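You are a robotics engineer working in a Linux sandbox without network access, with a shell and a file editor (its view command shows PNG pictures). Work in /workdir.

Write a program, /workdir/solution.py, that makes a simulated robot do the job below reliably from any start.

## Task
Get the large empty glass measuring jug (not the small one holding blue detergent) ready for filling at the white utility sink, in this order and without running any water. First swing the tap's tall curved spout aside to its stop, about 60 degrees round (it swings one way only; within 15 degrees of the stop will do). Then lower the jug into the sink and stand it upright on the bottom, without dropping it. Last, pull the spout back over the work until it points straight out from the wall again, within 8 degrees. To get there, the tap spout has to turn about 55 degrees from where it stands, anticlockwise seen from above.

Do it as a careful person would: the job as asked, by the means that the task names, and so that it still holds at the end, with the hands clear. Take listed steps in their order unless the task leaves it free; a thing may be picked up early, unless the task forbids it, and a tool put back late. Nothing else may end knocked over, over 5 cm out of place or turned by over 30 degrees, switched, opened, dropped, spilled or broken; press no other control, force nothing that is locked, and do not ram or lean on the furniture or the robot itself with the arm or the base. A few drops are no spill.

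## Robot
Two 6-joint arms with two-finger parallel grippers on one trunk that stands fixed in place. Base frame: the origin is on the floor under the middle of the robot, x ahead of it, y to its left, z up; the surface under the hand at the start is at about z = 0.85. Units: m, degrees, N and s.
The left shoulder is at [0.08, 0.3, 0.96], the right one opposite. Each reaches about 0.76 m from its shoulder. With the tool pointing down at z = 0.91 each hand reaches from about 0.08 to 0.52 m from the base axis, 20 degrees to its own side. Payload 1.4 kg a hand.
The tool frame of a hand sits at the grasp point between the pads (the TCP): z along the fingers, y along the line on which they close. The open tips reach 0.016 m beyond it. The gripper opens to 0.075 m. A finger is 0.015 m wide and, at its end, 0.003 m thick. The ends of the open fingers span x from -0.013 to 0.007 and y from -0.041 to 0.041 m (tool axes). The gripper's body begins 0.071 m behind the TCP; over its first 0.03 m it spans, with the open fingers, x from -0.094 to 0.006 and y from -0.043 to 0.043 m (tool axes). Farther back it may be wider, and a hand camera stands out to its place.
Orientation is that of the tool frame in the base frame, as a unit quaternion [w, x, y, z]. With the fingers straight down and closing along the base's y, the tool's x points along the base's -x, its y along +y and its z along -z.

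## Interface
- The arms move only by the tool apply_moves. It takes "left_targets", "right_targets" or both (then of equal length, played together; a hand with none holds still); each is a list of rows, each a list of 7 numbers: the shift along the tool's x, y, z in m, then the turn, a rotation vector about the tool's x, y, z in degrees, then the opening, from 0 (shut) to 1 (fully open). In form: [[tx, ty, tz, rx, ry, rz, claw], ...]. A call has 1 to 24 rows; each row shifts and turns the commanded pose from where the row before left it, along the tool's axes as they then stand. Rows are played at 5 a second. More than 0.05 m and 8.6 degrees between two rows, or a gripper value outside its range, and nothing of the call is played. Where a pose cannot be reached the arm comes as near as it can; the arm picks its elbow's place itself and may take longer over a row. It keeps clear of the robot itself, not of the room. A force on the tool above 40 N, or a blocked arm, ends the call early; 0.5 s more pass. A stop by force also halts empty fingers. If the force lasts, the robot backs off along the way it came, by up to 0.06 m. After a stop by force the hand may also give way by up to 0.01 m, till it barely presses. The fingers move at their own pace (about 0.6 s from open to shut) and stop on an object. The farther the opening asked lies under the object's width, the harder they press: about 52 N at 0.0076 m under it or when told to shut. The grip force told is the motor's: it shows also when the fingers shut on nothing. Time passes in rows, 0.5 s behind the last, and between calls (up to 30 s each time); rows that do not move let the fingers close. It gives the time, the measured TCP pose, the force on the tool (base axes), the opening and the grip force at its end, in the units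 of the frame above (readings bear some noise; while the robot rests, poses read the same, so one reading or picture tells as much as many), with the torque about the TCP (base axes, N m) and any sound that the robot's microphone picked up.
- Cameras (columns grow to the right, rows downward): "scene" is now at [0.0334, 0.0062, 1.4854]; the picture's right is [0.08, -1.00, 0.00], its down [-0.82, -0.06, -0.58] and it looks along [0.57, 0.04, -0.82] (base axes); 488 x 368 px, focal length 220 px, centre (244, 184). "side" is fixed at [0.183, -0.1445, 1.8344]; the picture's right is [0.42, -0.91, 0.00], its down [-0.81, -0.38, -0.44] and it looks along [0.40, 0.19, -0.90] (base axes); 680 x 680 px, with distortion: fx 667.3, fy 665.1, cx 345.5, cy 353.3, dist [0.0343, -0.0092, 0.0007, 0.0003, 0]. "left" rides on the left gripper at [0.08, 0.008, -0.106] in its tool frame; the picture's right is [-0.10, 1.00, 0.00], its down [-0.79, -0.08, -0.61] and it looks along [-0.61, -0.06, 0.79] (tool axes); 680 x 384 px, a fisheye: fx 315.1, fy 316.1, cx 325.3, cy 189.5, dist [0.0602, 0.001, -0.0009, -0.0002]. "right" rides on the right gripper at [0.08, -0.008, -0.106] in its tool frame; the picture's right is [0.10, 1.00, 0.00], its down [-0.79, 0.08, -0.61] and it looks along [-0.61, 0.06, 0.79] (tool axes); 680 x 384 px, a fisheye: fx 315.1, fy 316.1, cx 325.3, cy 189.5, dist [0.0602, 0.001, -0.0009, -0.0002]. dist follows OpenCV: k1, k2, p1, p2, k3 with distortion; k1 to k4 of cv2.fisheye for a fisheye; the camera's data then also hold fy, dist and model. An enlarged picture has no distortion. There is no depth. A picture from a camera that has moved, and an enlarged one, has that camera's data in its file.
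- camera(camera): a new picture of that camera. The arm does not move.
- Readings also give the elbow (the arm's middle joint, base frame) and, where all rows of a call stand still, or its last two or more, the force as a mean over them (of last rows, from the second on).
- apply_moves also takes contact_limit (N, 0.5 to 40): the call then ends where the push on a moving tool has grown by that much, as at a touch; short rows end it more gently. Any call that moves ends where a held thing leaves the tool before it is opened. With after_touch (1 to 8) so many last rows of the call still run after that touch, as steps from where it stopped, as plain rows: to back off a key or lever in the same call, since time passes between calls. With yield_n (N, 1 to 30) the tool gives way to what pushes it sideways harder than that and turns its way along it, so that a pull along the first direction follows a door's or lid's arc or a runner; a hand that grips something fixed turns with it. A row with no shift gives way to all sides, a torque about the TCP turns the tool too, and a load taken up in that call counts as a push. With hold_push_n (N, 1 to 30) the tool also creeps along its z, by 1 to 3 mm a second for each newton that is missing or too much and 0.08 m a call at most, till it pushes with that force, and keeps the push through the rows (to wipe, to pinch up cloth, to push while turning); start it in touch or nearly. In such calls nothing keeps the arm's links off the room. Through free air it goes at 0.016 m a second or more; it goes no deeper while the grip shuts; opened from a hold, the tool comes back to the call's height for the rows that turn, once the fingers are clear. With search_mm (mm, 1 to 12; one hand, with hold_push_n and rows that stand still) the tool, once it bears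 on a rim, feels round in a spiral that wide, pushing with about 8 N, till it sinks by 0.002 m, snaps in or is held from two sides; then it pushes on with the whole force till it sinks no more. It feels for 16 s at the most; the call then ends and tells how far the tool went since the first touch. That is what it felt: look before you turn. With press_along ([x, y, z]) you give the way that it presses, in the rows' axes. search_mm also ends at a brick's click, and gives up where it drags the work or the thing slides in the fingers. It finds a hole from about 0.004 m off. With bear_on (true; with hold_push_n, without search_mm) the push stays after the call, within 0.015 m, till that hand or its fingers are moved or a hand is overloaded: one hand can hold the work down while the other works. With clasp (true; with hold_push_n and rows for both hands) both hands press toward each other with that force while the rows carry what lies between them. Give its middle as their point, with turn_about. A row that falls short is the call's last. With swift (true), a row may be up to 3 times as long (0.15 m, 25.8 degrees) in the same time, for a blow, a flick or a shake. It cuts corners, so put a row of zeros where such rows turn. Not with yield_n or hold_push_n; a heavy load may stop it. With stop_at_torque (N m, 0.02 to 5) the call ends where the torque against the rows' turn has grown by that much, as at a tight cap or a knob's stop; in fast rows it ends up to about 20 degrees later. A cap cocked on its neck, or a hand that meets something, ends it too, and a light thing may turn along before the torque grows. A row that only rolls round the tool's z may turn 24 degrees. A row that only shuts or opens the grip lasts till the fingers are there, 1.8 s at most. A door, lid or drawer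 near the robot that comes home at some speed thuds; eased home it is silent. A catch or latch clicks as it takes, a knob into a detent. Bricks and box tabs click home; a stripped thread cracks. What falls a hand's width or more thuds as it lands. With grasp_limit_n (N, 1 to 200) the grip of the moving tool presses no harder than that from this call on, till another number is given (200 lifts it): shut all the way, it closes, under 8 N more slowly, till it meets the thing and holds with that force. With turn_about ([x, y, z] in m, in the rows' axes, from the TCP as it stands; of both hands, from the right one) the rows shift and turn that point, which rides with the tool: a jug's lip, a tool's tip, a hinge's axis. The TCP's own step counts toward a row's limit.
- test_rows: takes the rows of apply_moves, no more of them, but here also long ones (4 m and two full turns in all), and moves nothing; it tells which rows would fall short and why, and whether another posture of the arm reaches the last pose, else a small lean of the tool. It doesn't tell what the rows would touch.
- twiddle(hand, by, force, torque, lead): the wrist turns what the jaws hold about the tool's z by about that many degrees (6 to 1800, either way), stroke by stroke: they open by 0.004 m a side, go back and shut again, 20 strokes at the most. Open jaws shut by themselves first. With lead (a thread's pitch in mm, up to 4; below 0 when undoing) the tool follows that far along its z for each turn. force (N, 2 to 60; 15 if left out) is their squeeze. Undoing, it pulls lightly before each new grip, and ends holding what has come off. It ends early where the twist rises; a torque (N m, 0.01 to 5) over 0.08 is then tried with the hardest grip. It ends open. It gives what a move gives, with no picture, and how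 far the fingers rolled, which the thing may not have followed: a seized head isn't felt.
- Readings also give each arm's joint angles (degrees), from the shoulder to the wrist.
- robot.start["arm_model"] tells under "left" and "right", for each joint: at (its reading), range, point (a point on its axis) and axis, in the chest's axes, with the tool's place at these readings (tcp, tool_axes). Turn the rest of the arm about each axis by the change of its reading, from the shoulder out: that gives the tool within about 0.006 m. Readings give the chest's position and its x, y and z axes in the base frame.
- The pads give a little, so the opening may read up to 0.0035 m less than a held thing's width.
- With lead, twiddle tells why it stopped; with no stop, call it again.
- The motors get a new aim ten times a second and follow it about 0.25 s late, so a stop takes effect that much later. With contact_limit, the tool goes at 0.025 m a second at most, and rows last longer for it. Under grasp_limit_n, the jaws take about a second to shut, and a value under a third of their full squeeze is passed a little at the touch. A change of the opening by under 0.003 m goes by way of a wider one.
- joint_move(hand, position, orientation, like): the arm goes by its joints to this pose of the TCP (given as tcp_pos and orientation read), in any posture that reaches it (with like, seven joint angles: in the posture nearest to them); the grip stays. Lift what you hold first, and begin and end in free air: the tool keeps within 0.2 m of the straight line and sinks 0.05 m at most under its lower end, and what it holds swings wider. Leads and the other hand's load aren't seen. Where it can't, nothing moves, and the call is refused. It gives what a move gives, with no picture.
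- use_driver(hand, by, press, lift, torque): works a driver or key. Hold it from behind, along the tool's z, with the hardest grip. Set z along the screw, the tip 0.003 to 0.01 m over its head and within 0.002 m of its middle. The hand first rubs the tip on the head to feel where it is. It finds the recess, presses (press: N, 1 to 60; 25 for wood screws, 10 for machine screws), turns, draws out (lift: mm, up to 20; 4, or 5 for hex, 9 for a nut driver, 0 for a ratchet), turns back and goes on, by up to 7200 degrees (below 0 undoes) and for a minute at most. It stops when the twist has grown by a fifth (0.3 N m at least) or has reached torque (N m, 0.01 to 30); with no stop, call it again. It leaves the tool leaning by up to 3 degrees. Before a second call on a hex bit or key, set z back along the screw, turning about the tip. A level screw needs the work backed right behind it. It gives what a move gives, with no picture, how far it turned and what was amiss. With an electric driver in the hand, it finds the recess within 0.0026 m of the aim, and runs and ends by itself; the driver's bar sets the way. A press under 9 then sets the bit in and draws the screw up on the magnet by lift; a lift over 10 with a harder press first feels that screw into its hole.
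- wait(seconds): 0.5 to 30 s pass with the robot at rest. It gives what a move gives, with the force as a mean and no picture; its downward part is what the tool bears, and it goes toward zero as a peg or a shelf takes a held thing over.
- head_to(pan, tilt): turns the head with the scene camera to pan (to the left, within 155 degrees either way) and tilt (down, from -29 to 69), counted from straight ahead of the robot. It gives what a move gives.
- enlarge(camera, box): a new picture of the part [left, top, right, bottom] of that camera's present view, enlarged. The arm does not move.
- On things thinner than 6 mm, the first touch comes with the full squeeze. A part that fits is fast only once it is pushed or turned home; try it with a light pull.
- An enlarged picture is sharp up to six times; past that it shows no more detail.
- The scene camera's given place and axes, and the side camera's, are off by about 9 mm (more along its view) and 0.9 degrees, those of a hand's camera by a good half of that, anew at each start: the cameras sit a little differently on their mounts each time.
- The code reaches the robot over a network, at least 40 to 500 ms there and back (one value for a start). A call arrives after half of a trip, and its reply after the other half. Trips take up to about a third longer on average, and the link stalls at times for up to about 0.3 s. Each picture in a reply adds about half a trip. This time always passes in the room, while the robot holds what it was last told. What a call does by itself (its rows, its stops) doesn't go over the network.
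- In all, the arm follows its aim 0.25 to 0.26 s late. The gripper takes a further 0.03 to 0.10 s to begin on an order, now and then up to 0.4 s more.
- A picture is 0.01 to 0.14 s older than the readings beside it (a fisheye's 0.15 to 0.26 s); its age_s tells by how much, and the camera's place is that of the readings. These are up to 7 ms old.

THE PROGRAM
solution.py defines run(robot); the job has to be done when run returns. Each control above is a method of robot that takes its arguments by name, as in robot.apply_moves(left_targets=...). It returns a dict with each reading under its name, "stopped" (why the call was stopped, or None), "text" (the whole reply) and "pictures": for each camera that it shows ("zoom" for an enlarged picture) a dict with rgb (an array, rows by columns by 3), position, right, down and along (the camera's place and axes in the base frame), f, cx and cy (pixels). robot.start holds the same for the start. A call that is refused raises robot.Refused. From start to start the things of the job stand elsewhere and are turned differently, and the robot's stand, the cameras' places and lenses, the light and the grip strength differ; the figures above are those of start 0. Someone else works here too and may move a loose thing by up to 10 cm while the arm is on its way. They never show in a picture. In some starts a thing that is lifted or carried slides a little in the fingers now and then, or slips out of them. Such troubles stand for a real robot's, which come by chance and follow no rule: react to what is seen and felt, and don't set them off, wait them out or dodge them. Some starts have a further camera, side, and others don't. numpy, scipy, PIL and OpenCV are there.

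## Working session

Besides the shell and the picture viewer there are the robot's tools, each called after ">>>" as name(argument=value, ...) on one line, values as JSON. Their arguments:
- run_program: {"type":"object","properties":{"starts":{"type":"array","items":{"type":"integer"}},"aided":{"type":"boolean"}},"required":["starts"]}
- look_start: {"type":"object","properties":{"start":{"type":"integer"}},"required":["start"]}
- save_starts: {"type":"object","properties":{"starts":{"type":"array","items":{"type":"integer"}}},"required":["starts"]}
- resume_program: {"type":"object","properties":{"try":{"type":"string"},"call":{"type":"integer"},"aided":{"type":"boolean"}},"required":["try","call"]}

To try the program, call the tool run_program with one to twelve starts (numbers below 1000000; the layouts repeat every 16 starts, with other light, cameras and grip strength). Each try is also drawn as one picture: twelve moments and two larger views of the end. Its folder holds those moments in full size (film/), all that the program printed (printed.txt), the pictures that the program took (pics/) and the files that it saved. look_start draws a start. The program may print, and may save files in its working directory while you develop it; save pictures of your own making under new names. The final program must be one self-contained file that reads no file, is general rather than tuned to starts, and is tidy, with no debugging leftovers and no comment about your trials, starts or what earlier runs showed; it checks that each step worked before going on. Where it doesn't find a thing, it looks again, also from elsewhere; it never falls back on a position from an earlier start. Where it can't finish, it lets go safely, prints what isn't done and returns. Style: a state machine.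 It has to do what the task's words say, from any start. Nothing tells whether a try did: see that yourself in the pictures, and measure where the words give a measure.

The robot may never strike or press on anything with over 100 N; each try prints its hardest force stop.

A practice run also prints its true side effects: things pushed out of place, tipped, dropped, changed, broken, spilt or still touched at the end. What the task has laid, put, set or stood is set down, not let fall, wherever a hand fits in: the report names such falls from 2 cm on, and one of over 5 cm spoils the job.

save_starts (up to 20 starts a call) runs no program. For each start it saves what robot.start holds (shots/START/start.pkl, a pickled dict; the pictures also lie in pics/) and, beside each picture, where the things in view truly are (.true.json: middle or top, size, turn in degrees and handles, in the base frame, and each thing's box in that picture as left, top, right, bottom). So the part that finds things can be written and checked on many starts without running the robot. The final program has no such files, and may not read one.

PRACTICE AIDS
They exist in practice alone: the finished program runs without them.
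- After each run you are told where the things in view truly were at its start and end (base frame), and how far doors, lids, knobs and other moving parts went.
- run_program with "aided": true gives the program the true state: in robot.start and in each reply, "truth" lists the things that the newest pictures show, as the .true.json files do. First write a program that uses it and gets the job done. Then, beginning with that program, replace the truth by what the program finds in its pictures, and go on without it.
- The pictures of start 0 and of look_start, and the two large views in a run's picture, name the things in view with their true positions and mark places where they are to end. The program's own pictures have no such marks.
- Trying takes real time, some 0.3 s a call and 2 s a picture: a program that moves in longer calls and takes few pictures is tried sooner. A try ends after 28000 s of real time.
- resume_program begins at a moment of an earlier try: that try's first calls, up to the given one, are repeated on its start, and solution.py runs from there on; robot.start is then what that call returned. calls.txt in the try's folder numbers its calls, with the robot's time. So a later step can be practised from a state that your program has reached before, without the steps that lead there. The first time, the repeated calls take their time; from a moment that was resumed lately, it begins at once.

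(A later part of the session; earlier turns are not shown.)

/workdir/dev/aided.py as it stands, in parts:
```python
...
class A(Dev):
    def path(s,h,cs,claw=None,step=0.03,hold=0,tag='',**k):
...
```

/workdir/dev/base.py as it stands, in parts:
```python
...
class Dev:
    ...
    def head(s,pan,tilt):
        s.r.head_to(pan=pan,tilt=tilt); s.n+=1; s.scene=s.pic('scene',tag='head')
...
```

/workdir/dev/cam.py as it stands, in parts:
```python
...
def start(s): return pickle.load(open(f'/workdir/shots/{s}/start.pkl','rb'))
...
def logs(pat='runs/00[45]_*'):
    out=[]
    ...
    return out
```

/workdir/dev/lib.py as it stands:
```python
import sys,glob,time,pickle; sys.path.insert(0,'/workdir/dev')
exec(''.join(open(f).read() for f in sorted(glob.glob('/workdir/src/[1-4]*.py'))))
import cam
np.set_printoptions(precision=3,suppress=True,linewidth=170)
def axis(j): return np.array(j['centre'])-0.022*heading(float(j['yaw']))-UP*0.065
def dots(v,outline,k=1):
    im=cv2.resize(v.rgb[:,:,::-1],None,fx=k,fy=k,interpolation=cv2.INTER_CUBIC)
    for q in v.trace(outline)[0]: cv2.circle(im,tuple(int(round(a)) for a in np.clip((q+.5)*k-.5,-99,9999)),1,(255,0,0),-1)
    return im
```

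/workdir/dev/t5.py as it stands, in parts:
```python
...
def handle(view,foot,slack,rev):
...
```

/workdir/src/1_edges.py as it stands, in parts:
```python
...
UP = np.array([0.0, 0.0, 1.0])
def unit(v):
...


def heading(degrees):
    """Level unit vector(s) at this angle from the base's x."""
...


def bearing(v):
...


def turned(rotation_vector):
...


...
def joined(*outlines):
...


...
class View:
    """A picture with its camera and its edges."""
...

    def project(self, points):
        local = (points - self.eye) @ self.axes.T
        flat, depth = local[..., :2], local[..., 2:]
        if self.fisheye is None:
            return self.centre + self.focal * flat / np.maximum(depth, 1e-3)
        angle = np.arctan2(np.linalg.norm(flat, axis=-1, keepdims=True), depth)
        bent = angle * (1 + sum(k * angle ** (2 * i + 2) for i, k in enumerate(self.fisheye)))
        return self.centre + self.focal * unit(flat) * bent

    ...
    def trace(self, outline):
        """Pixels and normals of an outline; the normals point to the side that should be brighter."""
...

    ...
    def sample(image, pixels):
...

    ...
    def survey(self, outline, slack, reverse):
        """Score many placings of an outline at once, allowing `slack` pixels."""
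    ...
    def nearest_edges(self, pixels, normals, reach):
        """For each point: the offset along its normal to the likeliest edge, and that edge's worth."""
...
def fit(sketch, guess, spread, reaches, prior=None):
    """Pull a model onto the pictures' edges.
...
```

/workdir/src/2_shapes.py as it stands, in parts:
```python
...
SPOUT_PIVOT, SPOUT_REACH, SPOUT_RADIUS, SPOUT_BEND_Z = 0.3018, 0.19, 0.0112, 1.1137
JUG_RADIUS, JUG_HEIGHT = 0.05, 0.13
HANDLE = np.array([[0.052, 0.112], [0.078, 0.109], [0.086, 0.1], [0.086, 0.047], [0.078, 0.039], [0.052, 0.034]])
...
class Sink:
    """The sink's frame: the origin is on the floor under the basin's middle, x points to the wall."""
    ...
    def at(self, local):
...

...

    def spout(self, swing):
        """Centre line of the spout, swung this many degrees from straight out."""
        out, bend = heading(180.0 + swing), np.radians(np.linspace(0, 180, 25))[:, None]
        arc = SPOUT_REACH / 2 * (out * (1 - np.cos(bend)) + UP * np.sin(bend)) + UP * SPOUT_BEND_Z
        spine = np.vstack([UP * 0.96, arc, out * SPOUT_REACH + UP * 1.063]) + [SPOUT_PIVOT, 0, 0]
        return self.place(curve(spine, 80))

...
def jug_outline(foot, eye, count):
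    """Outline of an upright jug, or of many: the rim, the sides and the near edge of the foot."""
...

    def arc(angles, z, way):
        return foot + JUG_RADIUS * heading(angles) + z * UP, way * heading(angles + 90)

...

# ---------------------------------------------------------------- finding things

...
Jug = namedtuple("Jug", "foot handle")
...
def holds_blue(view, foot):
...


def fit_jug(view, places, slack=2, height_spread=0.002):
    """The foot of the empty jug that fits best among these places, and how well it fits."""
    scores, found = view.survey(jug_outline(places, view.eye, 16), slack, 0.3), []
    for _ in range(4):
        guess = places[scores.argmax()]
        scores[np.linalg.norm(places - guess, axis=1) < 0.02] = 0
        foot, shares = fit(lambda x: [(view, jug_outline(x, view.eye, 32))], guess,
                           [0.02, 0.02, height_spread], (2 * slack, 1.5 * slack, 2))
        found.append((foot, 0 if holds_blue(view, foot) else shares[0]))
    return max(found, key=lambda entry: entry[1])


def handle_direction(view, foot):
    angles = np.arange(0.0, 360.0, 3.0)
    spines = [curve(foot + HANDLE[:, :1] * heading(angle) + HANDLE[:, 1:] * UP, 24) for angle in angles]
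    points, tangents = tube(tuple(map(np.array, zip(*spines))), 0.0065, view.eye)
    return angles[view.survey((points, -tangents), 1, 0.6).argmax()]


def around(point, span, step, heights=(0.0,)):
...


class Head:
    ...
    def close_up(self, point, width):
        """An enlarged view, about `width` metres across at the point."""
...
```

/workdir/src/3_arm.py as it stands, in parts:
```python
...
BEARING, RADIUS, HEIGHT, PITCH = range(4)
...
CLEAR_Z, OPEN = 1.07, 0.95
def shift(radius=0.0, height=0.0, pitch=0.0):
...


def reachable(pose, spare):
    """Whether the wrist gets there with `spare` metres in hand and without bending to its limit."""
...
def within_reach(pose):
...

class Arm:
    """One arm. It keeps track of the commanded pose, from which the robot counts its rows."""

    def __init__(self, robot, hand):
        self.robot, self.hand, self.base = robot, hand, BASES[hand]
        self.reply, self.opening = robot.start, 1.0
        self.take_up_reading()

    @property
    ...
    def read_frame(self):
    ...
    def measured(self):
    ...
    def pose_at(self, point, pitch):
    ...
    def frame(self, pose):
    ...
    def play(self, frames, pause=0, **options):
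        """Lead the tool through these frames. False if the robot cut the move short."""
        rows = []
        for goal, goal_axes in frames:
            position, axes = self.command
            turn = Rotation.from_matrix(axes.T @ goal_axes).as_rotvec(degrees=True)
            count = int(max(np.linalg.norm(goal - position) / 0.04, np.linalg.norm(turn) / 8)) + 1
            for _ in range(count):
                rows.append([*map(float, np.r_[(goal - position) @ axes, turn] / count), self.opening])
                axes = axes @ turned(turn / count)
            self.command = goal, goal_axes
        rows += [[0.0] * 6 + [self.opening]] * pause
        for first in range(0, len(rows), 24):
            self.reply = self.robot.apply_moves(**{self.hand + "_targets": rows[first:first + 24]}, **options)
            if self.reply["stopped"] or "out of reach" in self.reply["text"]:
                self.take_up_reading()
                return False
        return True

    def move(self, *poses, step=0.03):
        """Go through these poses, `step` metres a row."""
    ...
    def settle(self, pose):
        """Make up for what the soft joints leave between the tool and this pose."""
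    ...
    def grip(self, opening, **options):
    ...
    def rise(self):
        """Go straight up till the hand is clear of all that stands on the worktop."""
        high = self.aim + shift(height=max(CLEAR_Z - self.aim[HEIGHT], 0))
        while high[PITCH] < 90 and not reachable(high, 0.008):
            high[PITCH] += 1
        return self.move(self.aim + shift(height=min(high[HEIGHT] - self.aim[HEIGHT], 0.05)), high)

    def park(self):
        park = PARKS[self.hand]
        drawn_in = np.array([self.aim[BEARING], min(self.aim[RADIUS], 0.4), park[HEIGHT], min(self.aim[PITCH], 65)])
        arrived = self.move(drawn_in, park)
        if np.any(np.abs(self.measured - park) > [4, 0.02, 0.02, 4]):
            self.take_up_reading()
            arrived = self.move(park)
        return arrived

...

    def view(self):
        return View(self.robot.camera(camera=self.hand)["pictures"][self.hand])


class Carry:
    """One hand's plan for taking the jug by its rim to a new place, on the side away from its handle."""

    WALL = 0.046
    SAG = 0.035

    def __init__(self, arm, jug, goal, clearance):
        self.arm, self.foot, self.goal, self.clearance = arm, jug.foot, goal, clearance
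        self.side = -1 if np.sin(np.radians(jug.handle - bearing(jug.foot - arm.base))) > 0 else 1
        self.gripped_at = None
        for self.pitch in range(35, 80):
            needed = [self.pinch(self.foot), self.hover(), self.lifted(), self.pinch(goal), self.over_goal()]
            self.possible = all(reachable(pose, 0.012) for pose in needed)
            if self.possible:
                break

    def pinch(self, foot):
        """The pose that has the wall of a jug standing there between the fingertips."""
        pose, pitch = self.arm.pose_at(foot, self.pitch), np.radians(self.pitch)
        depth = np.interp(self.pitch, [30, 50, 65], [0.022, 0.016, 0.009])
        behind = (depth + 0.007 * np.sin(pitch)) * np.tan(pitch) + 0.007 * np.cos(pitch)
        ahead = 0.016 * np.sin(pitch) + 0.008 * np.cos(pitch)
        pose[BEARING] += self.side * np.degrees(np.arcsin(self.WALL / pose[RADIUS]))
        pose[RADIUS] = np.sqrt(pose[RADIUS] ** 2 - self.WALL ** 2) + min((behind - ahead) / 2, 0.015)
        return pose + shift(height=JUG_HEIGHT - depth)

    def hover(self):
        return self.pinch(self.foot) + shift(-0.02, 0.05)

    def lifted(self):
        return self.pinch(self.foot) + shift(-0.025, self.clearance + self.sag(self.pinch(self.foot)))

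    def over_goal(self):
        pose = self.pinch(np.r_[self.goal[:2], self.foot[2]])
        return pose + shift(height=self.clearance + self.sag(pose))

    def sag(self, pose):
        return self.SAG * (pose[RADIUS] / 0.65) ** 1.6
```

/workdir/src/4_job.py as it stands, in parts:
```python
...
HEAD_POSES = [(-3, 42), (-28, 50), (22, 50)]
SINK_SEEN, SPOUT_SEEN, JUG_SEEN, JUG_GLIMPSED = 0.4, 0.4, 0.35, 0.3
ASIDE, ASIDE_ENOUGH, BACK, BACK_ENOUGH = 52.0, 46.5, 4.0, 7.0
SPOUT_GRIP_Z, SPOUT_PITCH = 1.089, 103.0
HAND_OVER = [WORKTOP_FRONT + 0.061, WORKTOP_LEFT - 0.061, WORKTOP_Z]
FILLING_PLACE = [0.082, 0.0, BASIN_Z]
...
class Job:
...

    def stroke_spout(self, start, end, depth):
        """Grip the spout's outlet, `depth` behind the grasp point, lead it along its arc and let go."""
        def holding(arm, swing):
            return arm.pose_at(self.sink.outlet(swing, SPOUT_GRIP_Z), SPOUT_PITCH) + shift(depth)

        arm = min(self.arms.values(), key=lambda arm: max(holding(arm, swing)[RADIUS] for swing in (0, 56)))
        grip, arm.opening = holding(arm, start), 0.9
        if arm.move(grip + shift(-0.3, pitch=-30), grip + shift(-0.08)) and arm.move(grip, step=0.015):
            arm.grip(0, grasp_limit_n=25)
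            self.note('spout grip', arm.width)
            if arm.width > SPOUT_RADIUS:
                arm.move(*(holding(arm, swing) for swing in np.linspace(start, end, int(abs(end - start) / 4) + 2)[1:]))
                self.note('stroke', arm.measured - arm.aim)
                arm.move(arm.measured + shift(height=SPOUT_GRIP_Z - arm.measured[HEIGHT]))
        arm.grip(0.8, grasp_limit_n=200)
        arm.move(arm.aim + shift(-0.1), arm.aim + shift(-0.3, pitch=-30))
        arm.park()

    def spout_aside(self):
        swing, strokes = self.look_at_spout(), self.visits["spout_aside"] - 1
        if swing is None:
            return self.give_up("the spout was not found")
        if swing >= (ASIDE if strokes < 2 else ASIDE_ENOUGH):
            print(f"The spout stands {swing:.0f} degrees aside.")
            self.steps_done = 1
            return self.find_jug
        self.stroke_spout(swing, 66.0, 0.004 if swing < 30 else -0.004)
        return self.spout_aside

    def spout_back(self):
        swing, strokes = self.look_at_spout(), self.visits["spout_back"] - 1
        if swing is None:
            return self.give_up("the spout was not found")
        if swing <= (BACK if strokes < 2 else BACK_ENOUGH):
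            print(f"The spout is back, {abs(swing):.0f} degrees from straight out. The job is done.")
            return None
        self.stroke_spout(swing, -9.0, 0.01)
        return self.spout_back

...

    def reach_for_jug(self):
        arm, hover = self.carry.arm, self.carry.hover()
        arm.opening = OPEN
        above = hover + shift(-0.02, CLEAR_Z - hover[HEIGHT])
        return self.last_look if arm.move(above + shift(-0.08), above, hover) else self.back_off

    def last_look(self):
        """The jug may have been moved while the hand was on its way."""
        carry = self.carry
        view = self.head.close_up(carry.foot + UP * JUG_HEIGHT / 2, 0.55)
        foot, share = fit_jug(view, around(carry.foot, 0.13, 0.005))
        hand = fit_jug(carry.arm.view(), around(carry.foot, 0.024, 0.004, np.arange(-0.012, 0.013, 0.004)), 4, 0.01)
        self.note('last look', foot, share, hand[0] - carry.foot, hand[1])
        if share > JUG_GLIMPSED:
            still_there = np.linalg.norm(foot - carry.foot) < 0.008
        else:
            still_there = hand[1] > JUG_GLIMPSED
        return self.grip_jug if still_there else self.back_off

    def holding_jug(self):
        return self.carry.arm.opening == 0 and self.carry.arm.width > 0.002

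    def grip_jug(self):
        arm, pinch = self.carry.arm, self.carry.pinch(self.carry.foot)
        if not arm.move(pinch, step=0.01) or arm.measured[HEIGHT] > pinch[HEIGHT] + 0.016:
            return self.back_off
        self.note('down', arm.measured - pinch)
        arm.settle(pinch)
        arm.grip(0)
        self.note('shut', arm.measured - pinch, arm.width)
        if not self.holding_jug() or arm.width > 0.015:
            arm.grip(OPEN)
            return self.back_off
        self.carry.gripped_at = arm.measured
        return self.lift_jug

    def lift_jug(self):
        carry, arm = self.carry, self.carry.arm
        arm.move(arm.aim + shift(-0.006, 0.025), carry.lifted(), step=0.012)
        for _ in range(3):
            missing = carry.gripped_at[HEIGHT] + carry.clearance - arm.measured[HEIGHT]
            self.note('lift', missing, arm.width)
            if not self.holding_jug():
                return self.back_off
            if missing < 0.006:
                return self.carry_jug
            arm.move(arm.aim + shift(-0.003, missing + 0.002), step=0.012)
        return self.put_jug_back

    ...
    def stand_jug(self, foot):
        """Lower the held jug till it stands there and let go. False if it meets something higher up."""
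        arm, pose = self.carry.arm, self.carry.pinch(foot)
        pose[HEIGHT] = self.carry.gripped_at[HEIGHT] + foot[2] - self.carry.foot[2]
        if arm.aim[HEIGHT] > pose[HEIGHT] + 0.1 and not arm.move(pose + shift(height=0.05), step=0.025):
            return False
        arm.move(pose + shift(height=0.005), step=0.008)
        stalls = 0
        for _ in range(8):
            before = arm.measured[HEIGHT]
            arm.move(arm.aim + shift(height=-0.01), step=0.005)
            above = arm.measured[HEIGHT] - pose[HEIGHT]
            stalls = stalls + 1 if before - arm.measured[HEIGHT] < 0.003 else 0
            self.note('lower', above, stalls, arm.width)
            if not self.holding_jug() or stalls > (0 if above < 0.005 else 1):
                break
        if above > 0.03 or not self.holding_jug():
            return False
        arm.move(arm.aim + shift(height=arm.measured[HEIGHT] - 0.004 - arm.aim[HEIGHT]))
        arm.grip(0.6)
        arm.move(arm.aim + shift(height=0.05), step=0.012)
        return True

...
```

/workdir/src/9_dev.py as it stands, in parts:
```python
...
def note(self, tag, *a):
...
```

View /workdir/m.png

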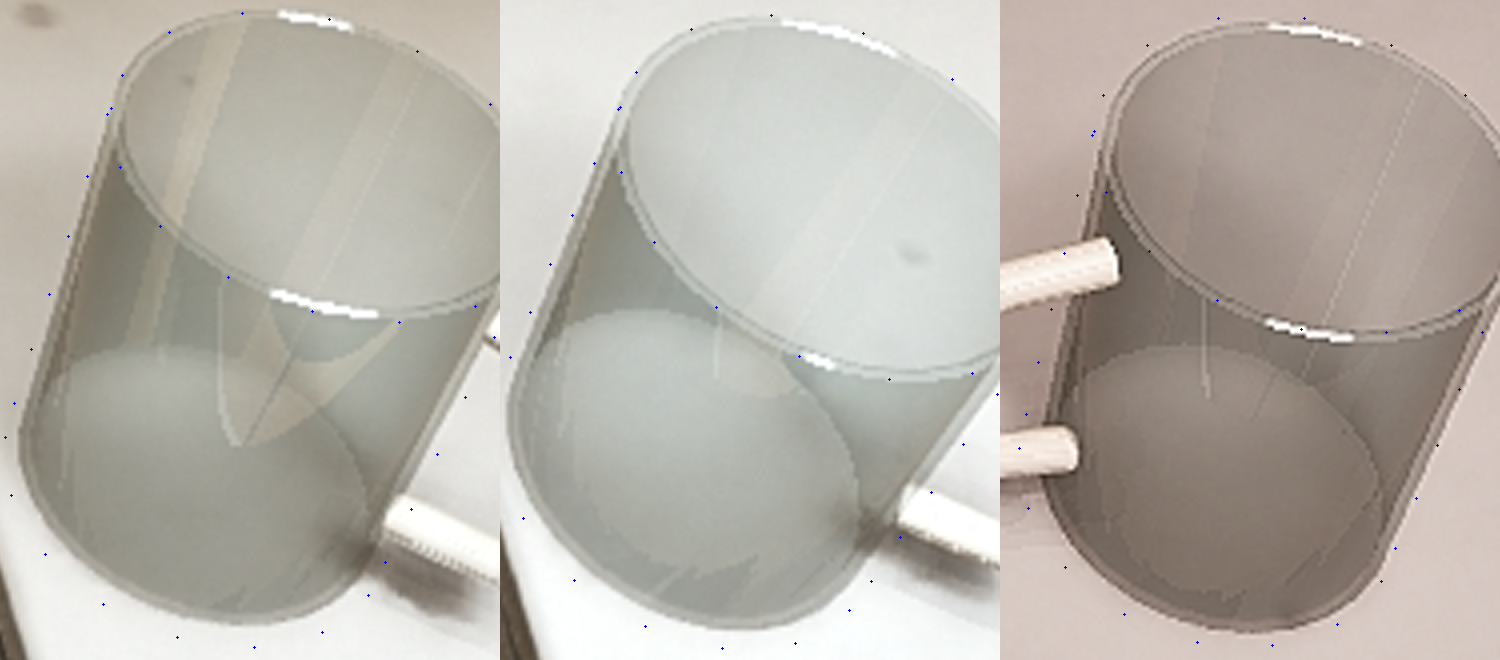

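```bash
cd /workdir && python - <<'E'
s=open('src/2_shapes.py').read()
s=s.replace("JUG_RADIUS, JUG_HEIGHT = 0.05, 0.13","JUG_RADIUS, JUG_FOOT_RADIUS, JUG_HEIGHT = 0.049, 0.044, 0.13")
a=s.index("    def arc(angles, z, way):"); b=s.index("# ---------------------------------------------------------------- finding")
s=s[:a]+'''    def wall(angles, share):
        return foot + (JUG_FOOT_RADIUS + share * (JUG_RADIUS - JUG_FOOT_RADIUS)) * heading(angles) + share * JUG_HEIGHT * UP

    def arc(angles, share, way):
        return wall(angles, share), way * heading(angles + 90)

    def side(way):
        points = wall(facing + way * half, np.linspace(0.06, 0.94, 3 * count // 4)[:, None])
        return points, way * unit(np.gradient(points, axis=-2))

    return joined(arc(facing + 180 + span * (180 - half), 1, 1), arc(facing + span * half, 1, -1),
                  side(1), side(-1), arc(facing + span * half, 0, 1))


'''+s[b:]
open('src/2_shapes.py','w').write(s)
E
cat > dev/t7.py <<'E'
exec(open('/workdir/dev/lib.py').read())
V=[]
for n,L in cam.logs('runs/006*'):
    E=[e for e in L if e[0].startswith('close_up/look_for_jug')]
    for t,p,r in E[:2]+E[-1:]: V.append((n,View(p,r['mount']),axis(r['T']['measuring jug'])))
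for JUG_RADIUS,JUG_FOOT_RADIUS in [(.05,.045),(.049,.045),(.049,.044),(.049,.043),(.0485,.0435),(.048,.044),(.048,.043),(.047,.042)]:
    o=[fit_jug(v,around(T*[1,1,1],.02,.004)) for n,v,T in V]; e=np.array([f-T for (f,s),(n,v,T) in zip(o,V)])*1000
    print(JUG_RADIUS,JUG_FOOT_RADIUS,'share',np.mean([s for f,s in o]).round(3),np.min([s for f,s in o]).round(3),e.mean(0),e.std(0))
JUG_RADIUS,JUG_FOOT_RADIUS=.0485,.0435
def leaned(v,tcp,lean):
    R=turned(lean); v.eye=tcp+R@(v.told_eye-tcp); v.axes=v.told_axes@R.T; return v
def hand_fit(v,tcp,guess,span):
    feet=around(guess,span,.004,np.arange(-.016,.0161,.004)); sc=v.survey(jug_outline(feet,v.eye,16),4,.3); out=[]
    for _ in range(4):
        f=feet[sc.argmax()]; sc[np.linalg.norm(feet-f,axis=1)<.012]=0
        x,sh=fit(lambda x:[(leaned(v,tcp,x[3:]),jug_outline(x[:3],v.eye,32))],np.r_[f,0,0,0],[.01,.01,.006,2.5,2.5,.5],(10,7,5,3,2),np.r_[guess,0,0,0]); out.append((sh[0],x))
    return max(out,key=lambda e:e[0])
for n,L in cam.logs('runs/00[456]*'):
    k=0
    for t,p,r in L:
        if not(t in('far','near') or t.startswith('view/last_look')): continue
        k+=1
        if k>3 and n[:3]=='006': break
        h=list(r['pictures'])[0]; tcp=np.array(r['last'][h+'_tcp_pos']); T=axis(r['T']['measuring jug']); v=View(p)
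        sh,x=hand_fit(v,tcp,T*[1,1,0]+[0,0,.85],.02); w,a,b,c=r['last'][h+'_orientation']; R=Rotation.from_quat([a,b,c,w]).as_matrix(); d=unit(R[:,2]*[1,1,0]); e=x[:3]-T
        print(n[2:],h[0],t[:4],'p%.0f'%np.degrees(np.arccos(-R[2,2])),np.round(1000*np.array([e@d,e@np.cross(UP,d),e[2]])),np.round([x[3:]@np.cross(UP,d),x[3:]@d],1),round(sh,2))
E
python dev/t7.py
```

```text
0.05 0.045 share 0.811 0.665 [-0.118 -0.648  0.335] [1.268 0.779 0.442]
0.049 0.045 share 0.746 0.552 [ 0.096 -0.683 -0.394] [1.675 0.866 0.466]
0.049 0.044 share 0.755 0.55 [-0.85  -0.548 -0.153] [1.696 1.348 0.443]
0.049 0.043 share 0.732 0.542 [-1.418 -0.113  0.194] [1.234 1.367 0.466]
0.0485 0.0435 share 0.746 0.545 [-1.297  0.063  0.069] [1.317 1.404 0.576]
0.048 0.044 share 0.739 0.525 [-1.276 -0.268  0.068] [1.437 1.439 0.538]
0.048 0.043 share 0.709 0.502 [-1.725  0.002  0.02 ] [1.555 1.397 0.54 ]
0.047 0.042 share 0.641 0.448 [-4.418 -0.253  0.362] [6.627 1.771 0.237]
4_start13 r far p35 [-5.  0. -0.] [-4.4  0. ] 0.62
4_start13 r near p36 [-2.  3. -9.] [-1.5 -1.2] 0.57
4_start13 l far p53 [-1.  4. -0.] [-1.1 -2.1] 0.56
4_start13 l near p69 [ 6.  4. -1.] [ 0.4 -0.4] 0.38
5_start1 r far p35 [-7. -5.  7.] [-1.3 -1.6] 0.75
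5_start1 r near p36 [ 1.  1. -3.] [1.2 0.7] 0.68
5_start1 l far p43 [-2. -9. 15.] [ 2.4 -1. ] 0.78
5_start1 l near p58 [ -1. -11.  16.] [ 2.2 -0.4] 0.53
5_start1 l far p65 [-14.  -7.  18.] [ 2.6 -0.8] 0.6
5_start1 l near p79 [-10. -14.  12.] [-0.4 -1.7] 0.45
5_start2 r far p35 [-2.  3.  7.] [2.3 2.1] 0.7
5_start2 r near p36 [16.  9. -4.] [1.7 2.8] 0.36
5_start2 r far p36 [-5.  5. 11.] [1.9 1.5] 0.67
5_start2 r near p36 [-3.  1.  9.] [1.4 1. ] 0.7
5_start2 l far p35 [-13.   5.  11.] [-1.8  1.4] 0.77
5_start2 l near p40 [-6.  6.  7.] [-0.3  1.7] 0.67
5_start3 r far p36 [ 3.  3. -5.] [ 1.2 -2.1] 0.68
5_start3 r near p45 [ 23.   6. -19.] [2.1 0.7] 0.43
5_start3 r far p45 [ 2.  3. -2.] [ 1. -2.] 0.71
5_start3 r near p58 [6. 3. 2.] [ 0.3 -0.9] 0.44
5_start3 l far p36 [  4. -18.   7.] [ 4.2 -1.6] 0.69
5_start3 l near p40 [ 14. -13.   6.] [ 1.2 -0.8] 0.43
5_start4 r far p35 [-8. -8.  6.] [-1.  -1.5] 0.8
5_start4 r near p44 [-0. -2. -5.] [-0.8 -1.8] 0.26
5_start4 r far p34 [-5. -7.  5.] [-0.2 -1.2] 0.81
5_start4 r near p36 [-7. -2.  2.] [-0.6 -1.8] 0.74
5_start4 l far p45 [11.  0. -0.] [ 0.7 -2. ] 0.79
5_start4 l near p58 [14.  3.  7.] [ 0.4 -1.3] 0.63
5_start5 r far p36 [-4. -8.  1.] [ 1.  -1.8] 0.68
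5_start5 r near p36 [-1. -7.  1.] [ 0.9 -2.3] 0.65
5_start5 l far p38 [-14.   4.  -1.] [-3.3  1. ] 0.78
5_start5 l near p49 [-1.  7. -8.] [-1.7  0.8] 0.68
5_start8 r far p35 [-7. -1. -0.] [-1.8 -0.7] 0.72
5_start8 r near p36 [-3.  0. -4.] [-1.8 -0.7] 0.71
5_start8 l far p46 [ 7. -4.  7.] [2.4 1.8] 0.68
5_start8 l near p58 [ 3. -0. 12.] [1.8 2.2] 0.52
6_start13 r view p35 [  1.   0. -11.] [-1.5  0.3] 0.59
6_start13 l view p71 [30. -1. -3.] [ 0.1 -1.1] 0.52
6_start2 r view p35 [-4.  2.  9.] [0.7 2.1] 0.65
6_start2 l view p49 [-5.  9.  6.] [-0.1  1.7] 0.66
6_start2 l view p49 [-5.  7.  6.] [-0.1  1.8] 0.68
6_start6 r view p41 [-5. -0. -9.] [-2.2  3.3] 0.65
6_start6 l view p60 [ 10. -11.  17.] [ 2.  -0.3] 0.42
6_start6 l view p59 [13. -6. 16.] [2.6 0.4] 0.46
6_start7 r view p35 [ 6. -1. -8.] [-0.  -1.8] 0.66
6_start7 l view p51 [-8. 10. -2.] [-0.2  2.8] 0.6
6_start7 l view p51 [-8.  9. -2.] [-0.2  2.9] 0.61
```

```bash
cd /workdir && python - <<'E'
def sub(path,pairs):
    s=open(path).read()
    for a,b in pairs:
        if isinstance(a,tuple):
            i=s.index(a[0]); j=s.index(a[1],i) if a[1] else len(s); s=s[:i]+b+s[j:]
        else:
            assert a in s,a; s=s.replace(a,b)
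    open(path,'w').write(s)
open('dev/sub.py','w').write('''def sub(path,pairs):
    s=open(path).read()
    for a,b in pairs:
        if isinstance(a,tuple):
            i=s.index(a[0]); j=s.index(a[1],i) if a[1] else len(s); s=s[:i]+b+s[j:]
        else:
            assert a in s,a; s=s.replace(a,b)
    open(path,'w').write(s)
''')
sub('src/1_edges.py',[('''    def project(self, points):''','''    def leaning(self, pivot, turn):
        """Correct the camera's place by a turn about a point."""
        self.eye = pivot + turned(turn) @ (self.told_eye - pivot)
        self.axes = self.told_axes @ turned(turn).T
        return self

    def project(self, points):''')])
sub('src/2_shapes.py',[("0.049, 0.044, 0.13","0.05, 0.045, 0.13"),
('''        return foot + (JUG_FOOT_RADIUS + share * (JUG_RADIUS - JUG_FOOT_RADIUS)) * heading(angles) + share * JUG_HEIGHT * UP
''','''        radius = JUG_FOOT_RADIUS + share * (JUG_RADIUS - JUG_FOOT_RADIUS)
        return foot + radius * heading(angles) + share * JUG_HEIGHT * UP
'''),
('''    def spout(self, swing):''','''    def swing_at(self, point):
        return bearing([SPOUT_PIVOT, 0, 0] - (point - self.origin) @ self.axes.T)

    def spout(self, swing):'''),
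(("def fit_jug(","def handle_direction"),'''def likely_places(view, places, slack):
    """The few places, well apart, where the jug's outline finds most edges."""
    scores = view.survey(jug_outline(places, view.eye, 16), slack, 0.3)
    for _ in range(4):
        best = places[scores.argmax()]
        scores[np.linalg.norm(places - best, axis=1) < 0.015] = 0
        yield best


def fit_jug(view, places):
    """The foot of the empty jug that fits best among these places, and how well it fits."""
    found = [fit(lambda x: [(view, jug_outline(x, view.eye, 32))], guess, [0.02, 0.02, 0.002], (4, 3, 2))
             for guess in likely_places(view, places, 2)]
    return max(((foot, 0 if holds_blue(view, foot) else share) for foot, (share,) in found), key=lambda f: f[1])


def fit_jug_from_hand(view, tcp, guesses, prior, spread):
    """The jug's foot as the hand finds it, with the hand's unread lean, and how well that fits."""
    found = [fit(lambda x: [(view.leaning(tcp, x[3:]), jug_outline(x[:3], view.eye, 32))],
                 np.r_[guess, prior[3:]], spread, (10, 7, 5, 3, 2), prior) for guess in guesses]
    return max(((x, share) for x, (share,) in found), key=lambda f: f[1])


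def jug_in_place(view, foot):
    """How much of the jug's outline the dark hand leaves in sight, and the share of that which is there."""
    pixels, normals = view.trace(jug_outline(foot, view.eye, 32))
    beside = view.sample(view.rgb, pixels + np.array([-5, 0, 5])[:, None, None] * normals).max(-1)
    in_sight = beside.min(0) > 0.45 * np.percentile(view.rgb.max(-1), 75)
    return in_sight.mean(), view.nearest_edges(pixels, normals, 2)[1][in_sight].sum() / max(in_sight.sum(), 1)


''')])
E
cat > dev/t8.py <<'E'
exec(open('/workdir/dev/lib.py').read())
for n,L in cam.logs('runs/00[45]*'):
    for t,p,r in L:
        if t not in('far','near'): continue
        h=list(r['pictures'])[0]; tcp=np.array(r['last'][h+'_tcp_pos']); T=axis(r['T']['measuring jug']); v=View(p)
        w,a,b,c=r['last'][h+'_orientation']; R=Rotation.from_quat([a,b,c,w]).as_matrix(); d=unit(R[:,2]*[1,1,0])
        f=lambda x:str(np.round(1000*np.array([(x[:3]-T0)@d,(x[:3]-T0)@np.cross(UP,d),x[2]-T0[2]])))+str(np.round([x[3:]@np.cross(UP,d),x[3:]@d],1))
        if t=='far':
            T0=T; x,sh=fit_jug_from_hand(v,tcp,list(likely_places(v,around(T,.024,.004,np.arange(-.02,.021,.004)),4)),np.r_[T,0,0,0],[.008,.008,.008,2.5,2.5,.5]); s=f"{n[4:]} {h[0]} far {f(x)} {sh:.2f}"
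        else:
            x2,sh=fit_jug_from_hand(v,tcp,[x[:3]],x,[.003,.003,.003,1,1,.5])
            fp=max(fit_jug_from_hand(v,tcp,[x[:3]+o],x+np.r_[o,0,0,0],[.003,.003,.003,1,1,.5])[1] for o in .05*heading(np.arange(0,360,45.)))
            print(s,'| near p%.0f'%np.degrees(np.arccos(-R[2,2])),f(x2),round(sh,2),'fp',round(fp,2),'moved' if np.linalg.norm(T-T0)>.01 else '')
for n,L in cam.logs('runs/006*'):
    for t,p,r in [e for e in L if 'last_look' in e[0] and 'close_up' in e[0]][:3]:
        v=View(p,r['mount']); T=axis(r['T']['measuring jug'])
        print(n,np.round(jug_in_place(v,T),2),'moved:',np.round([jug_in_place(v,T+o)[1] for o in np.r_[.02*heading(np.arange(0,360,90.)),.06*heading(np.arange(0,360,45.))]],2))
E
python dev/t8.py
```

```text
start13 r far [ 2.  1. -4.][-4.1  0.1] 0.63 | near p36 [  1.   2. -10.][-4.1 -0.7] 0.61 fp 0.15 
start13 l far [11.  6. -5.][-1.  -1.6] 0.56 | near p69 [ 9.  5. -6.][-1.1 -1.2] 0.28 fp 0.25 
start1 r far [ 0. -5.  3.][-1.2 -1.5] 0.75 | near p36 [ 0. -2. -1.][-0.1 -1.4] 0.65 fp 0.19 
start1 l far [  2. -10.  15.][ 1.8 -1.2] 0.78 | near p58 [  3. -10.  16.][ 2. -1.] 0.42 fp 0.23 moved
start1 l far [-7. -7. 18.][ 2.5 -0.8] 0.58 | near p79 [ -4. -11.  19.][ 2.3 -0.7] 0.39 fp 0.32 
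start2 r far [2. 3. 7.][1.7 1.4] 0.82 | near p36 [4. 1. 8.][1.9 1.7] 0.1 fp 0.13 moved
start2 r far [1. 5. 9.][1.5 1.5] 0.72 | near p36 [1. 3. 7.][1.5 1.1] 0.71 fp 0.16 
start2 l far [-6.  5.  8.][-2.   1.4] 0.78 | near p40 [-8.  5.  9.][-2.   2.1] 0.58 fp 0.13 
start3 r far [ 9.  2. -8.][ 1.1 -2.3] 0.68 | near p45 [ 9. -1. -7.][ 1.1 -1.8] 0.08 fp 0.36 moved
start3 r far [ 9.  3. -5.][ 1.  -2.1] 0.71 | near p58 [ 7.  4. -5.][ 0.9 -1.9] 0.24 fp 0.31 
start3 l far [  9. -16.   6.][ 3.6 -0.9] 0.67 | near p40 [ 15. -13.   8.][ 4.7 -0.8] 0.49 fp 0.12 
start4 r far [-1. -8.  3.][-0.9 -1.4] 0.80 | near p44 [-0. -7.  3.][-1.  -1.6] 0.06 fp 0.15 moved
start4 r far [ 2. -7.  1.][-0.3 -1.3] 0.86 | near p36 [ 1. -7. -1.][-1. -2.] 0.46 fp 0.21 
start4 l far [18. -0. -3.][ 0.7 -2. ] 0.80 | near p58 [18.  1. -1.][ 0.5 -2. ] 0.21 fp 0.25 
start5 r far [ 1. -8. -0.][ 0.9 -2.1] 0.74 | near p36 [ 3. -6. -1.][ 0.9 -2.4] 0.67 fp 0.18 
start5 l far [-6.  4. -5.][-3.4  1. ] 0.75 | near p49 [-2.  5. -8.][-2.5  0.2] 0.68 fp 0.33 
start8 r far [-0. -1. -4.][-1.9 -0.8] 0.71 | near p36 [ 1.  2. -7.][-2.  -0.7] 0.72 fp 0.13 
start8 l far [13. -2.  6.][1.8 2.4] 0.70 | near p58 [12. -5. 10.][1.6 2.7] 0.5 fp 0.27 
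006_start13 [0.74 0.9 ] moved: [0.08 0.15 0.07 0.14 0.07 0.06 0.03 0.03 0.06 0.03 0.14 0.08]
006_start13 [0.9  0.88] moved: [0.07 0.09 0.11 0.07 0.01 0.03 0.   0.05 0.05 0.07 0.04 0.06]
006_start2 [0.92 0.65] moved: [0.13 0.21 0.13 0.17 0.14 0.06 0.03 0.11 0.02 0.03 0.01 0.06]
006_start2 [0.22 0.76] moved: [0.25 0.2  0.13 0.14 0.01 0.01 0.03 0.05 0.12 0.07 0.03 0.12]
006_start2 [0.22 0.74] moved: [0.3  0.21 0.11 0.17 0.03 0.03 0.03 0.06 0.12 0.07 0.02 0.11]
006_start6 [0.87 0.9 ] moved: [0.16 0.17 0.15 0.21 0.17 0.07 0.04 0.1  0.06 0.04 0.05 0.16]
006_start6 [0.28 0.94] moved: [0.07 0.11 0.18 0.15 0.   0.08 0.04 0.28 0.09 0.08 0.02 0.13]
006_start6 [0.32 0.94] moved: [0.14 0.09 0.13 0.15 0.   0.03 0.05 0.3  0.13 0.05 0.02 0.12]
006_start7 [0.87 0.62] moved: [0.17 0.13 0.11 0.14 0.27 0.08 0.06 0.04 0.06 0.04 0.05 0.14]
006_start7 [0.24 0.99] moved: [0.22 0.14 0.16 0.15 0.02 0.01 0.04 0.09 0.04 0.08 0.01 0.21]
006_start7 [0.25 0.99] moved: [0.22 0.16 0.14 0.16 0.01 0.02 0.06 0.08 0.04 0.07 0.01 0.16]
```

```bash
cd /workdir && python - <<'E'
exec(open('dev/sub.py').read())
sub('src/2_shapes.py',[(("def fit_jug_from_hand","def jug_in_place"),'''def jug_from_hand(view, tcp, foot):
    """How far from `foot` the hand's camera finds the jug, across its line of sight, and how well that fits."""
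    def sketch(x):
        return [(view.leaning(tcp, x[3:]), jug_outline(foot + x[:3], view.eye, 32))]

    guesses = list(likely_places(view, around(foot, 0.024, 0.004, np.arange(-0.02, 0.021, 0.004)), 4))
    x, (share,) = max((fit(sketch, np.r_[guess - foot, 0, 0, 0], [0.008] * 3 + [2.5, 2.5, 0.5], (10, 7, 5, 3, 2),
                           np.zeros(6)) for guess in guesses), key=lambda f: f[1])
    sight = unit(foot + JUG_HEIGHT * UP - view.told_eye)
    return x[:3] - (x[:3] @ sight) * sight, share


''')])
sub('src/3_arm.py',[(("class Carry:",None),'''class Carry:
    """One hand's plan for taking the jug by its rim to a new place, on the side away from its handle."""

    WALL = 0.047
    DROOP = shift(height=0.035, pitch=3.5)

    def __init__(self, arm, jug, goal, clearance):
        self.arm, self.foot, self.goal, self.clearance = arm, jug.foot, goal, clearance
        self.side = -1 if np.sin(np.radians(jug.handle - bearing(jug.foot - arm.base))) > 0 else 1
        self.hand_error, self.gripped_at = np.zeros(3), None
        for self.pitch in range(35, 80):
            needed = [self.pinch(self.foot), self.hover(), self.lifted(), self.pinch(goal), self.over_goal()]
            self.possible = all(reachable(pose, 0.014) for pose in needed)
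            if self.possible:
                break

    def pinch(self, foot):
        """The pose that has the wall of a jug standing there between the fingertips."""
        pose, pitch = self.arm.pose_at(foot + self.hand_error, self.pitch), np.radians(self.pitch)
        depth = np.interp(self.pitch, [30, 50, 65], [0.022, 0.016, 0.009])
        behind = (depth + 0.007 * np.sin(pitch)) * np.tan(pitch) + 0.007 * np.cos(pitch)
        ahead = 0.016 * np.sin(pitch) + 0.008 * np.cos(pitch)
        pose[BEARING] += self.side * np.degrees(np.arcsin(self.WALL / pose[RADIUS]))
        pose[RADIUS] = np.sqrt(pose[RADIUS] ** 2 - self.WALL ** 2) + min((behind - ahead) / 2, 0.015)
        return pose + shift(height=JUG_HEIGHT - depth)

    def lookout(self):
        """A pose from which the hand's camera sees the whole jug."""
        pose = self.arm.pose_at(np.r_[self.foot[:2], CLEAR_Z], 35)
        pose[RADIUS] = max(pose[RADIUS] - 0.125, 0.2)
        return pitched_to_reach(pose)

    def hover(self):
        return self.pinch(self.foot) + shift(-0.035, 0.048)

    def droop(self, pose):
        """What the jug's weight takes from a commanded pose."""
        return self.DROOP * (pose[RADIUS] / 0.65) ** 1.6

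    def lifted(self):
        pose = self.pinch(self.foot) + shift(-self.clearance, self.clearance)
        return pose + self.droop(pose)

    def over_goal(self):
        pose = self.pinch(np.r_[self.goal[:2], self.foot[2] + self.clearance])
        return pose + self.droop(pose)
'''),
('''class Arm:''','''def pitched_to_reach(pose):
    pose = np.array(pose, float)
    while pose[PITCH] < 100 and not reachable(pose, 0.012):
        pose[PITCH] += 1
    return pose


class Arm:'''),
(("        high = self.aim + shift(height=max(","    def park"),'''        missing = max(CLEAR_Z - self.aim[HEIGHT], 0)
        return self.move(self.aim + shift(height=min(missing, 0.05)), pitched_to_reach(self.aim + shift(height=missing)))

'''),
(("        position, axes = self.command\n        self.play([(position + 0.06","    def view"),'''        position, axes = self.command
        high = pitched_to_reach(self.aim + shift(height=0.14))
        leaning = turned([0, self.aim[PITCH] - high[PITCH], 0]) @ axes
        if not self.play([(position + 0.06 * UP, axes), (position + 0.14 * UP, leaning)]):
            return False
        self.aim = high
        return self.move(pitched_to_reach([high[BEARING], high[RADIUS], 1.1, 40])) and self.park()

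''')])
sub('src/4_job.py',[("0.4, 0.4, 0.35, 0.3","0.4, 0.4, 0.45, 0.35"),
(("    def stroke_spout","    def spout_aside"),'''    def at_outlet(self, arm, swing, depth=0.0):
        return arm.pose_at(self.sink.outlet(swing, SPOUT_GRIP_Z), SPOUT_PITCH) + shift(depth)

    def stroke_spout(self, start, end):
        """Grip the spout's outlet (deeper for a pull than for a push), lead it toward `end` and let go."""
        arm = min(self.arms.values(), key=lambda arm: max(self.at_outlet(arm, swing)[RADIUS] for swing in (0, 56)))
        outlet = self.at_outlet(arm, start)
        pulling = self.at_outlet(arm, start + np.sign(end - start))[RADIUS] < outlet[RADIUS]
        grip, arm.opening = within_reach(outlet + shift(0.009 if pulling else -0.003)), 0.9
        if arm.move(grip + shift(-0.3, pitch=-30), grip + shift(-0.08)) and arm.move(grip, step=0.015):
            arm.grip(0, grasp_limit_n=20)
            self.note('spout grip', arm.width, arm.measured - grip)
            self.lead_spout(arm, start, end, grip[RADIUS] - outlet[RADIUS])
            arm.move(np.r_[arm.measured[:2], SPOUT_GRIP_Z, SPOUT_PITCH])
        arm.grip(0.8, grasp_limit_n=200)
        arm.move(arm.aim + shift(-0.1), arm.aim + shift(-0.3, pitch=-30))
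        arm.park()

    def lead_spout(self, arm, swing, end, depth):
        """Step along the arc from where the hand really is, keeping the lead that the soft joints need."""
        way = np.sign(end - swing)
        for _ in range(25):
            lead = np.clip((arm.aim - arm.measured) * [1, 0, 0.7, 0], [-7, 0, -0.03, 0], [7, 0, 0.03, 0])
            pose = within_reach(self.at_outlet(arm, swing + way * min(8, way * (end - swing)), depth) + lead)
            at_limit = np.linalg.norm((arm.frame(pose)[0] - arm.command[0])[:2]) < 0.002
            if at_limit or arm.width < SPOUT_RADIUS or not arm.move(pose, step=0.015):
                return
            swing = self.sink.swing_at(arm.frame(arm.measured - shift(depth))[0])
            self.note('lead', swing, arm.aim - arm.measured, arm.measured[HEIGHT], arm.reply[arm.hand + '_contact_force'])
            if way * (end - swing) < 1.5:
                return

'''),
("self.stroke_spout(swing, 66.0, 0.004 if swing < 30 else -0.004)","self.stroke_spout(swing, 61.0)"),
("self.stroke_spout(swing, -9.0, 0.01)","self.stroke_spout(swing, -6.0)"),
(("    def reach_for_jug","    def holding_jug"),'''    def reach_for_jug(self):
        """The hand is not quite where it reads, so its own camera corrects the aim on the way."""
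        carry, arm = self.carry, self.carry.arm
        arm.opening = OPEN
        if not arm.move(carry.lookout()):
            return self.back_off
        error, share = jug_from_hand(arm.view(), arm.read_frame[0], carry.foot)
        self.note('hand', error, share)
        if share > JUG_SEEN and np.linalg.norm(error) < 0.025:
            carry.hand_error = 0.75 * error
        hover = carry.hover()
        return self.last_look if arm.move(hover + shift(-0.02, 0.03), hover) else self.back_off

    def last_look(self):
        """The jug may have been moved while the hand was on its way."""
        foot, arm = self.carry.foot, self.carry.arm
        in_sight, share = jug_in_place(self.head.close_up(foot + UP * JUG_HEIGHT / 2, 0.5), foot)
        self.note('last look', foot, in_sight, share)
        if in_sight < 0.1:
            still_there = jug_from_hand(arm.view(), arm.read_frame[0], foot)[1] > 0.25
        else:
            still_there = share > JUG_SEEN
        return self.grip_jug if still_there else self.back_off

'''),
(("        self.note('shut'","        self.carry.gripped_at ="),'''        self.note('shut', arm.measured - pinch, arm.width)
        if arm.width > DEEP_GRIP:
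            arm.grip(0.55)
            arm.settle(pinch + shift(height=0.005))
            arm.grip(0)
            self.note('shut', arm.measured - pinch, arm.width)
        if not self.holding_jug() or arm.width > BAD_GRIP:
            arm.grip(0.6)
            return self.back_off
'''),
("HAND_OVER =","DEEP_GRIP, BAD_GRIP = 0.014, 0.017\nHAND_OVER ="),
("arm.aim + shift(-0.006, 0.025), carry.lifted()","arm.aim + shift(-0.006, 0.025, 1.5), carry.lifted()"),
('''self.carry.foot[2]
''','''self.carry.foot[2]
        pose[PITCH] += self.carry.droop(pose)[PITCH]
'''),
("arm.move(arm.aim + shift(height=arm.measured[HEIGHT] - 0.004 - arm.aim[HEIGHT]))","arm.move(np.r_[arm.aim[:2], arm.measured[HEIGHT] - 0.004, self.carry.pitch])"),
])
E
cat src/[1-4]*.py src/9_dev.py > solution.py && python -c "
import solution as s, numpy as np, sys
sys.path.insert(0,'dev'); import cam
class R: start=cam.start(0)
for ys in (.12,.17,.22,.27):
    k=s.Sink(.5712,ys,0); L=s.Arm(R,'left'); Rr=s.Arm(R,'right')
    c=s.Carry(L,s.Jug(k.at(s.HAND_OVER),0),k.at(s.FILLING_PLACE),.045); print(ys,c.pitch,c.possible,c.pinch(c.foot),c.lifted(),c.over_goal(),c.lookout())
print(k.swing_at(k.outlet(33.,1.)))
"
```

```text
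0.12 67 True [-65.47    0.704   0.971  67.   ] [-65.47    0.659   1.052  70.575] [-21.228   0.629   1.049  70.319] [-61.59   0.57   1.07  48.  ]
0.17 55 True [-63.636   0.656   0.966  55.   ] [-63.636   0.611   1.043  58.174] [-16.8     0.612   1.043  58.182] [-59.497   0.526   1.07   40.   ]
0.22 48 True [-61.536   0.613   0.963  48.   ] [-61.536   0.568   1.037  50.817] [-12.184   0.603   1.039  51.1  ] [-57.106   0.484   1.07   35.   ]
0.27 47 True [-59.115   0.571   0.963  47.   ] [-59.115   0.526   1.033  49.494] [-7.434  0.598  1.039 50.06 ] [-54.363   0.442   1.07   35.   ]
32.99999999999999
```

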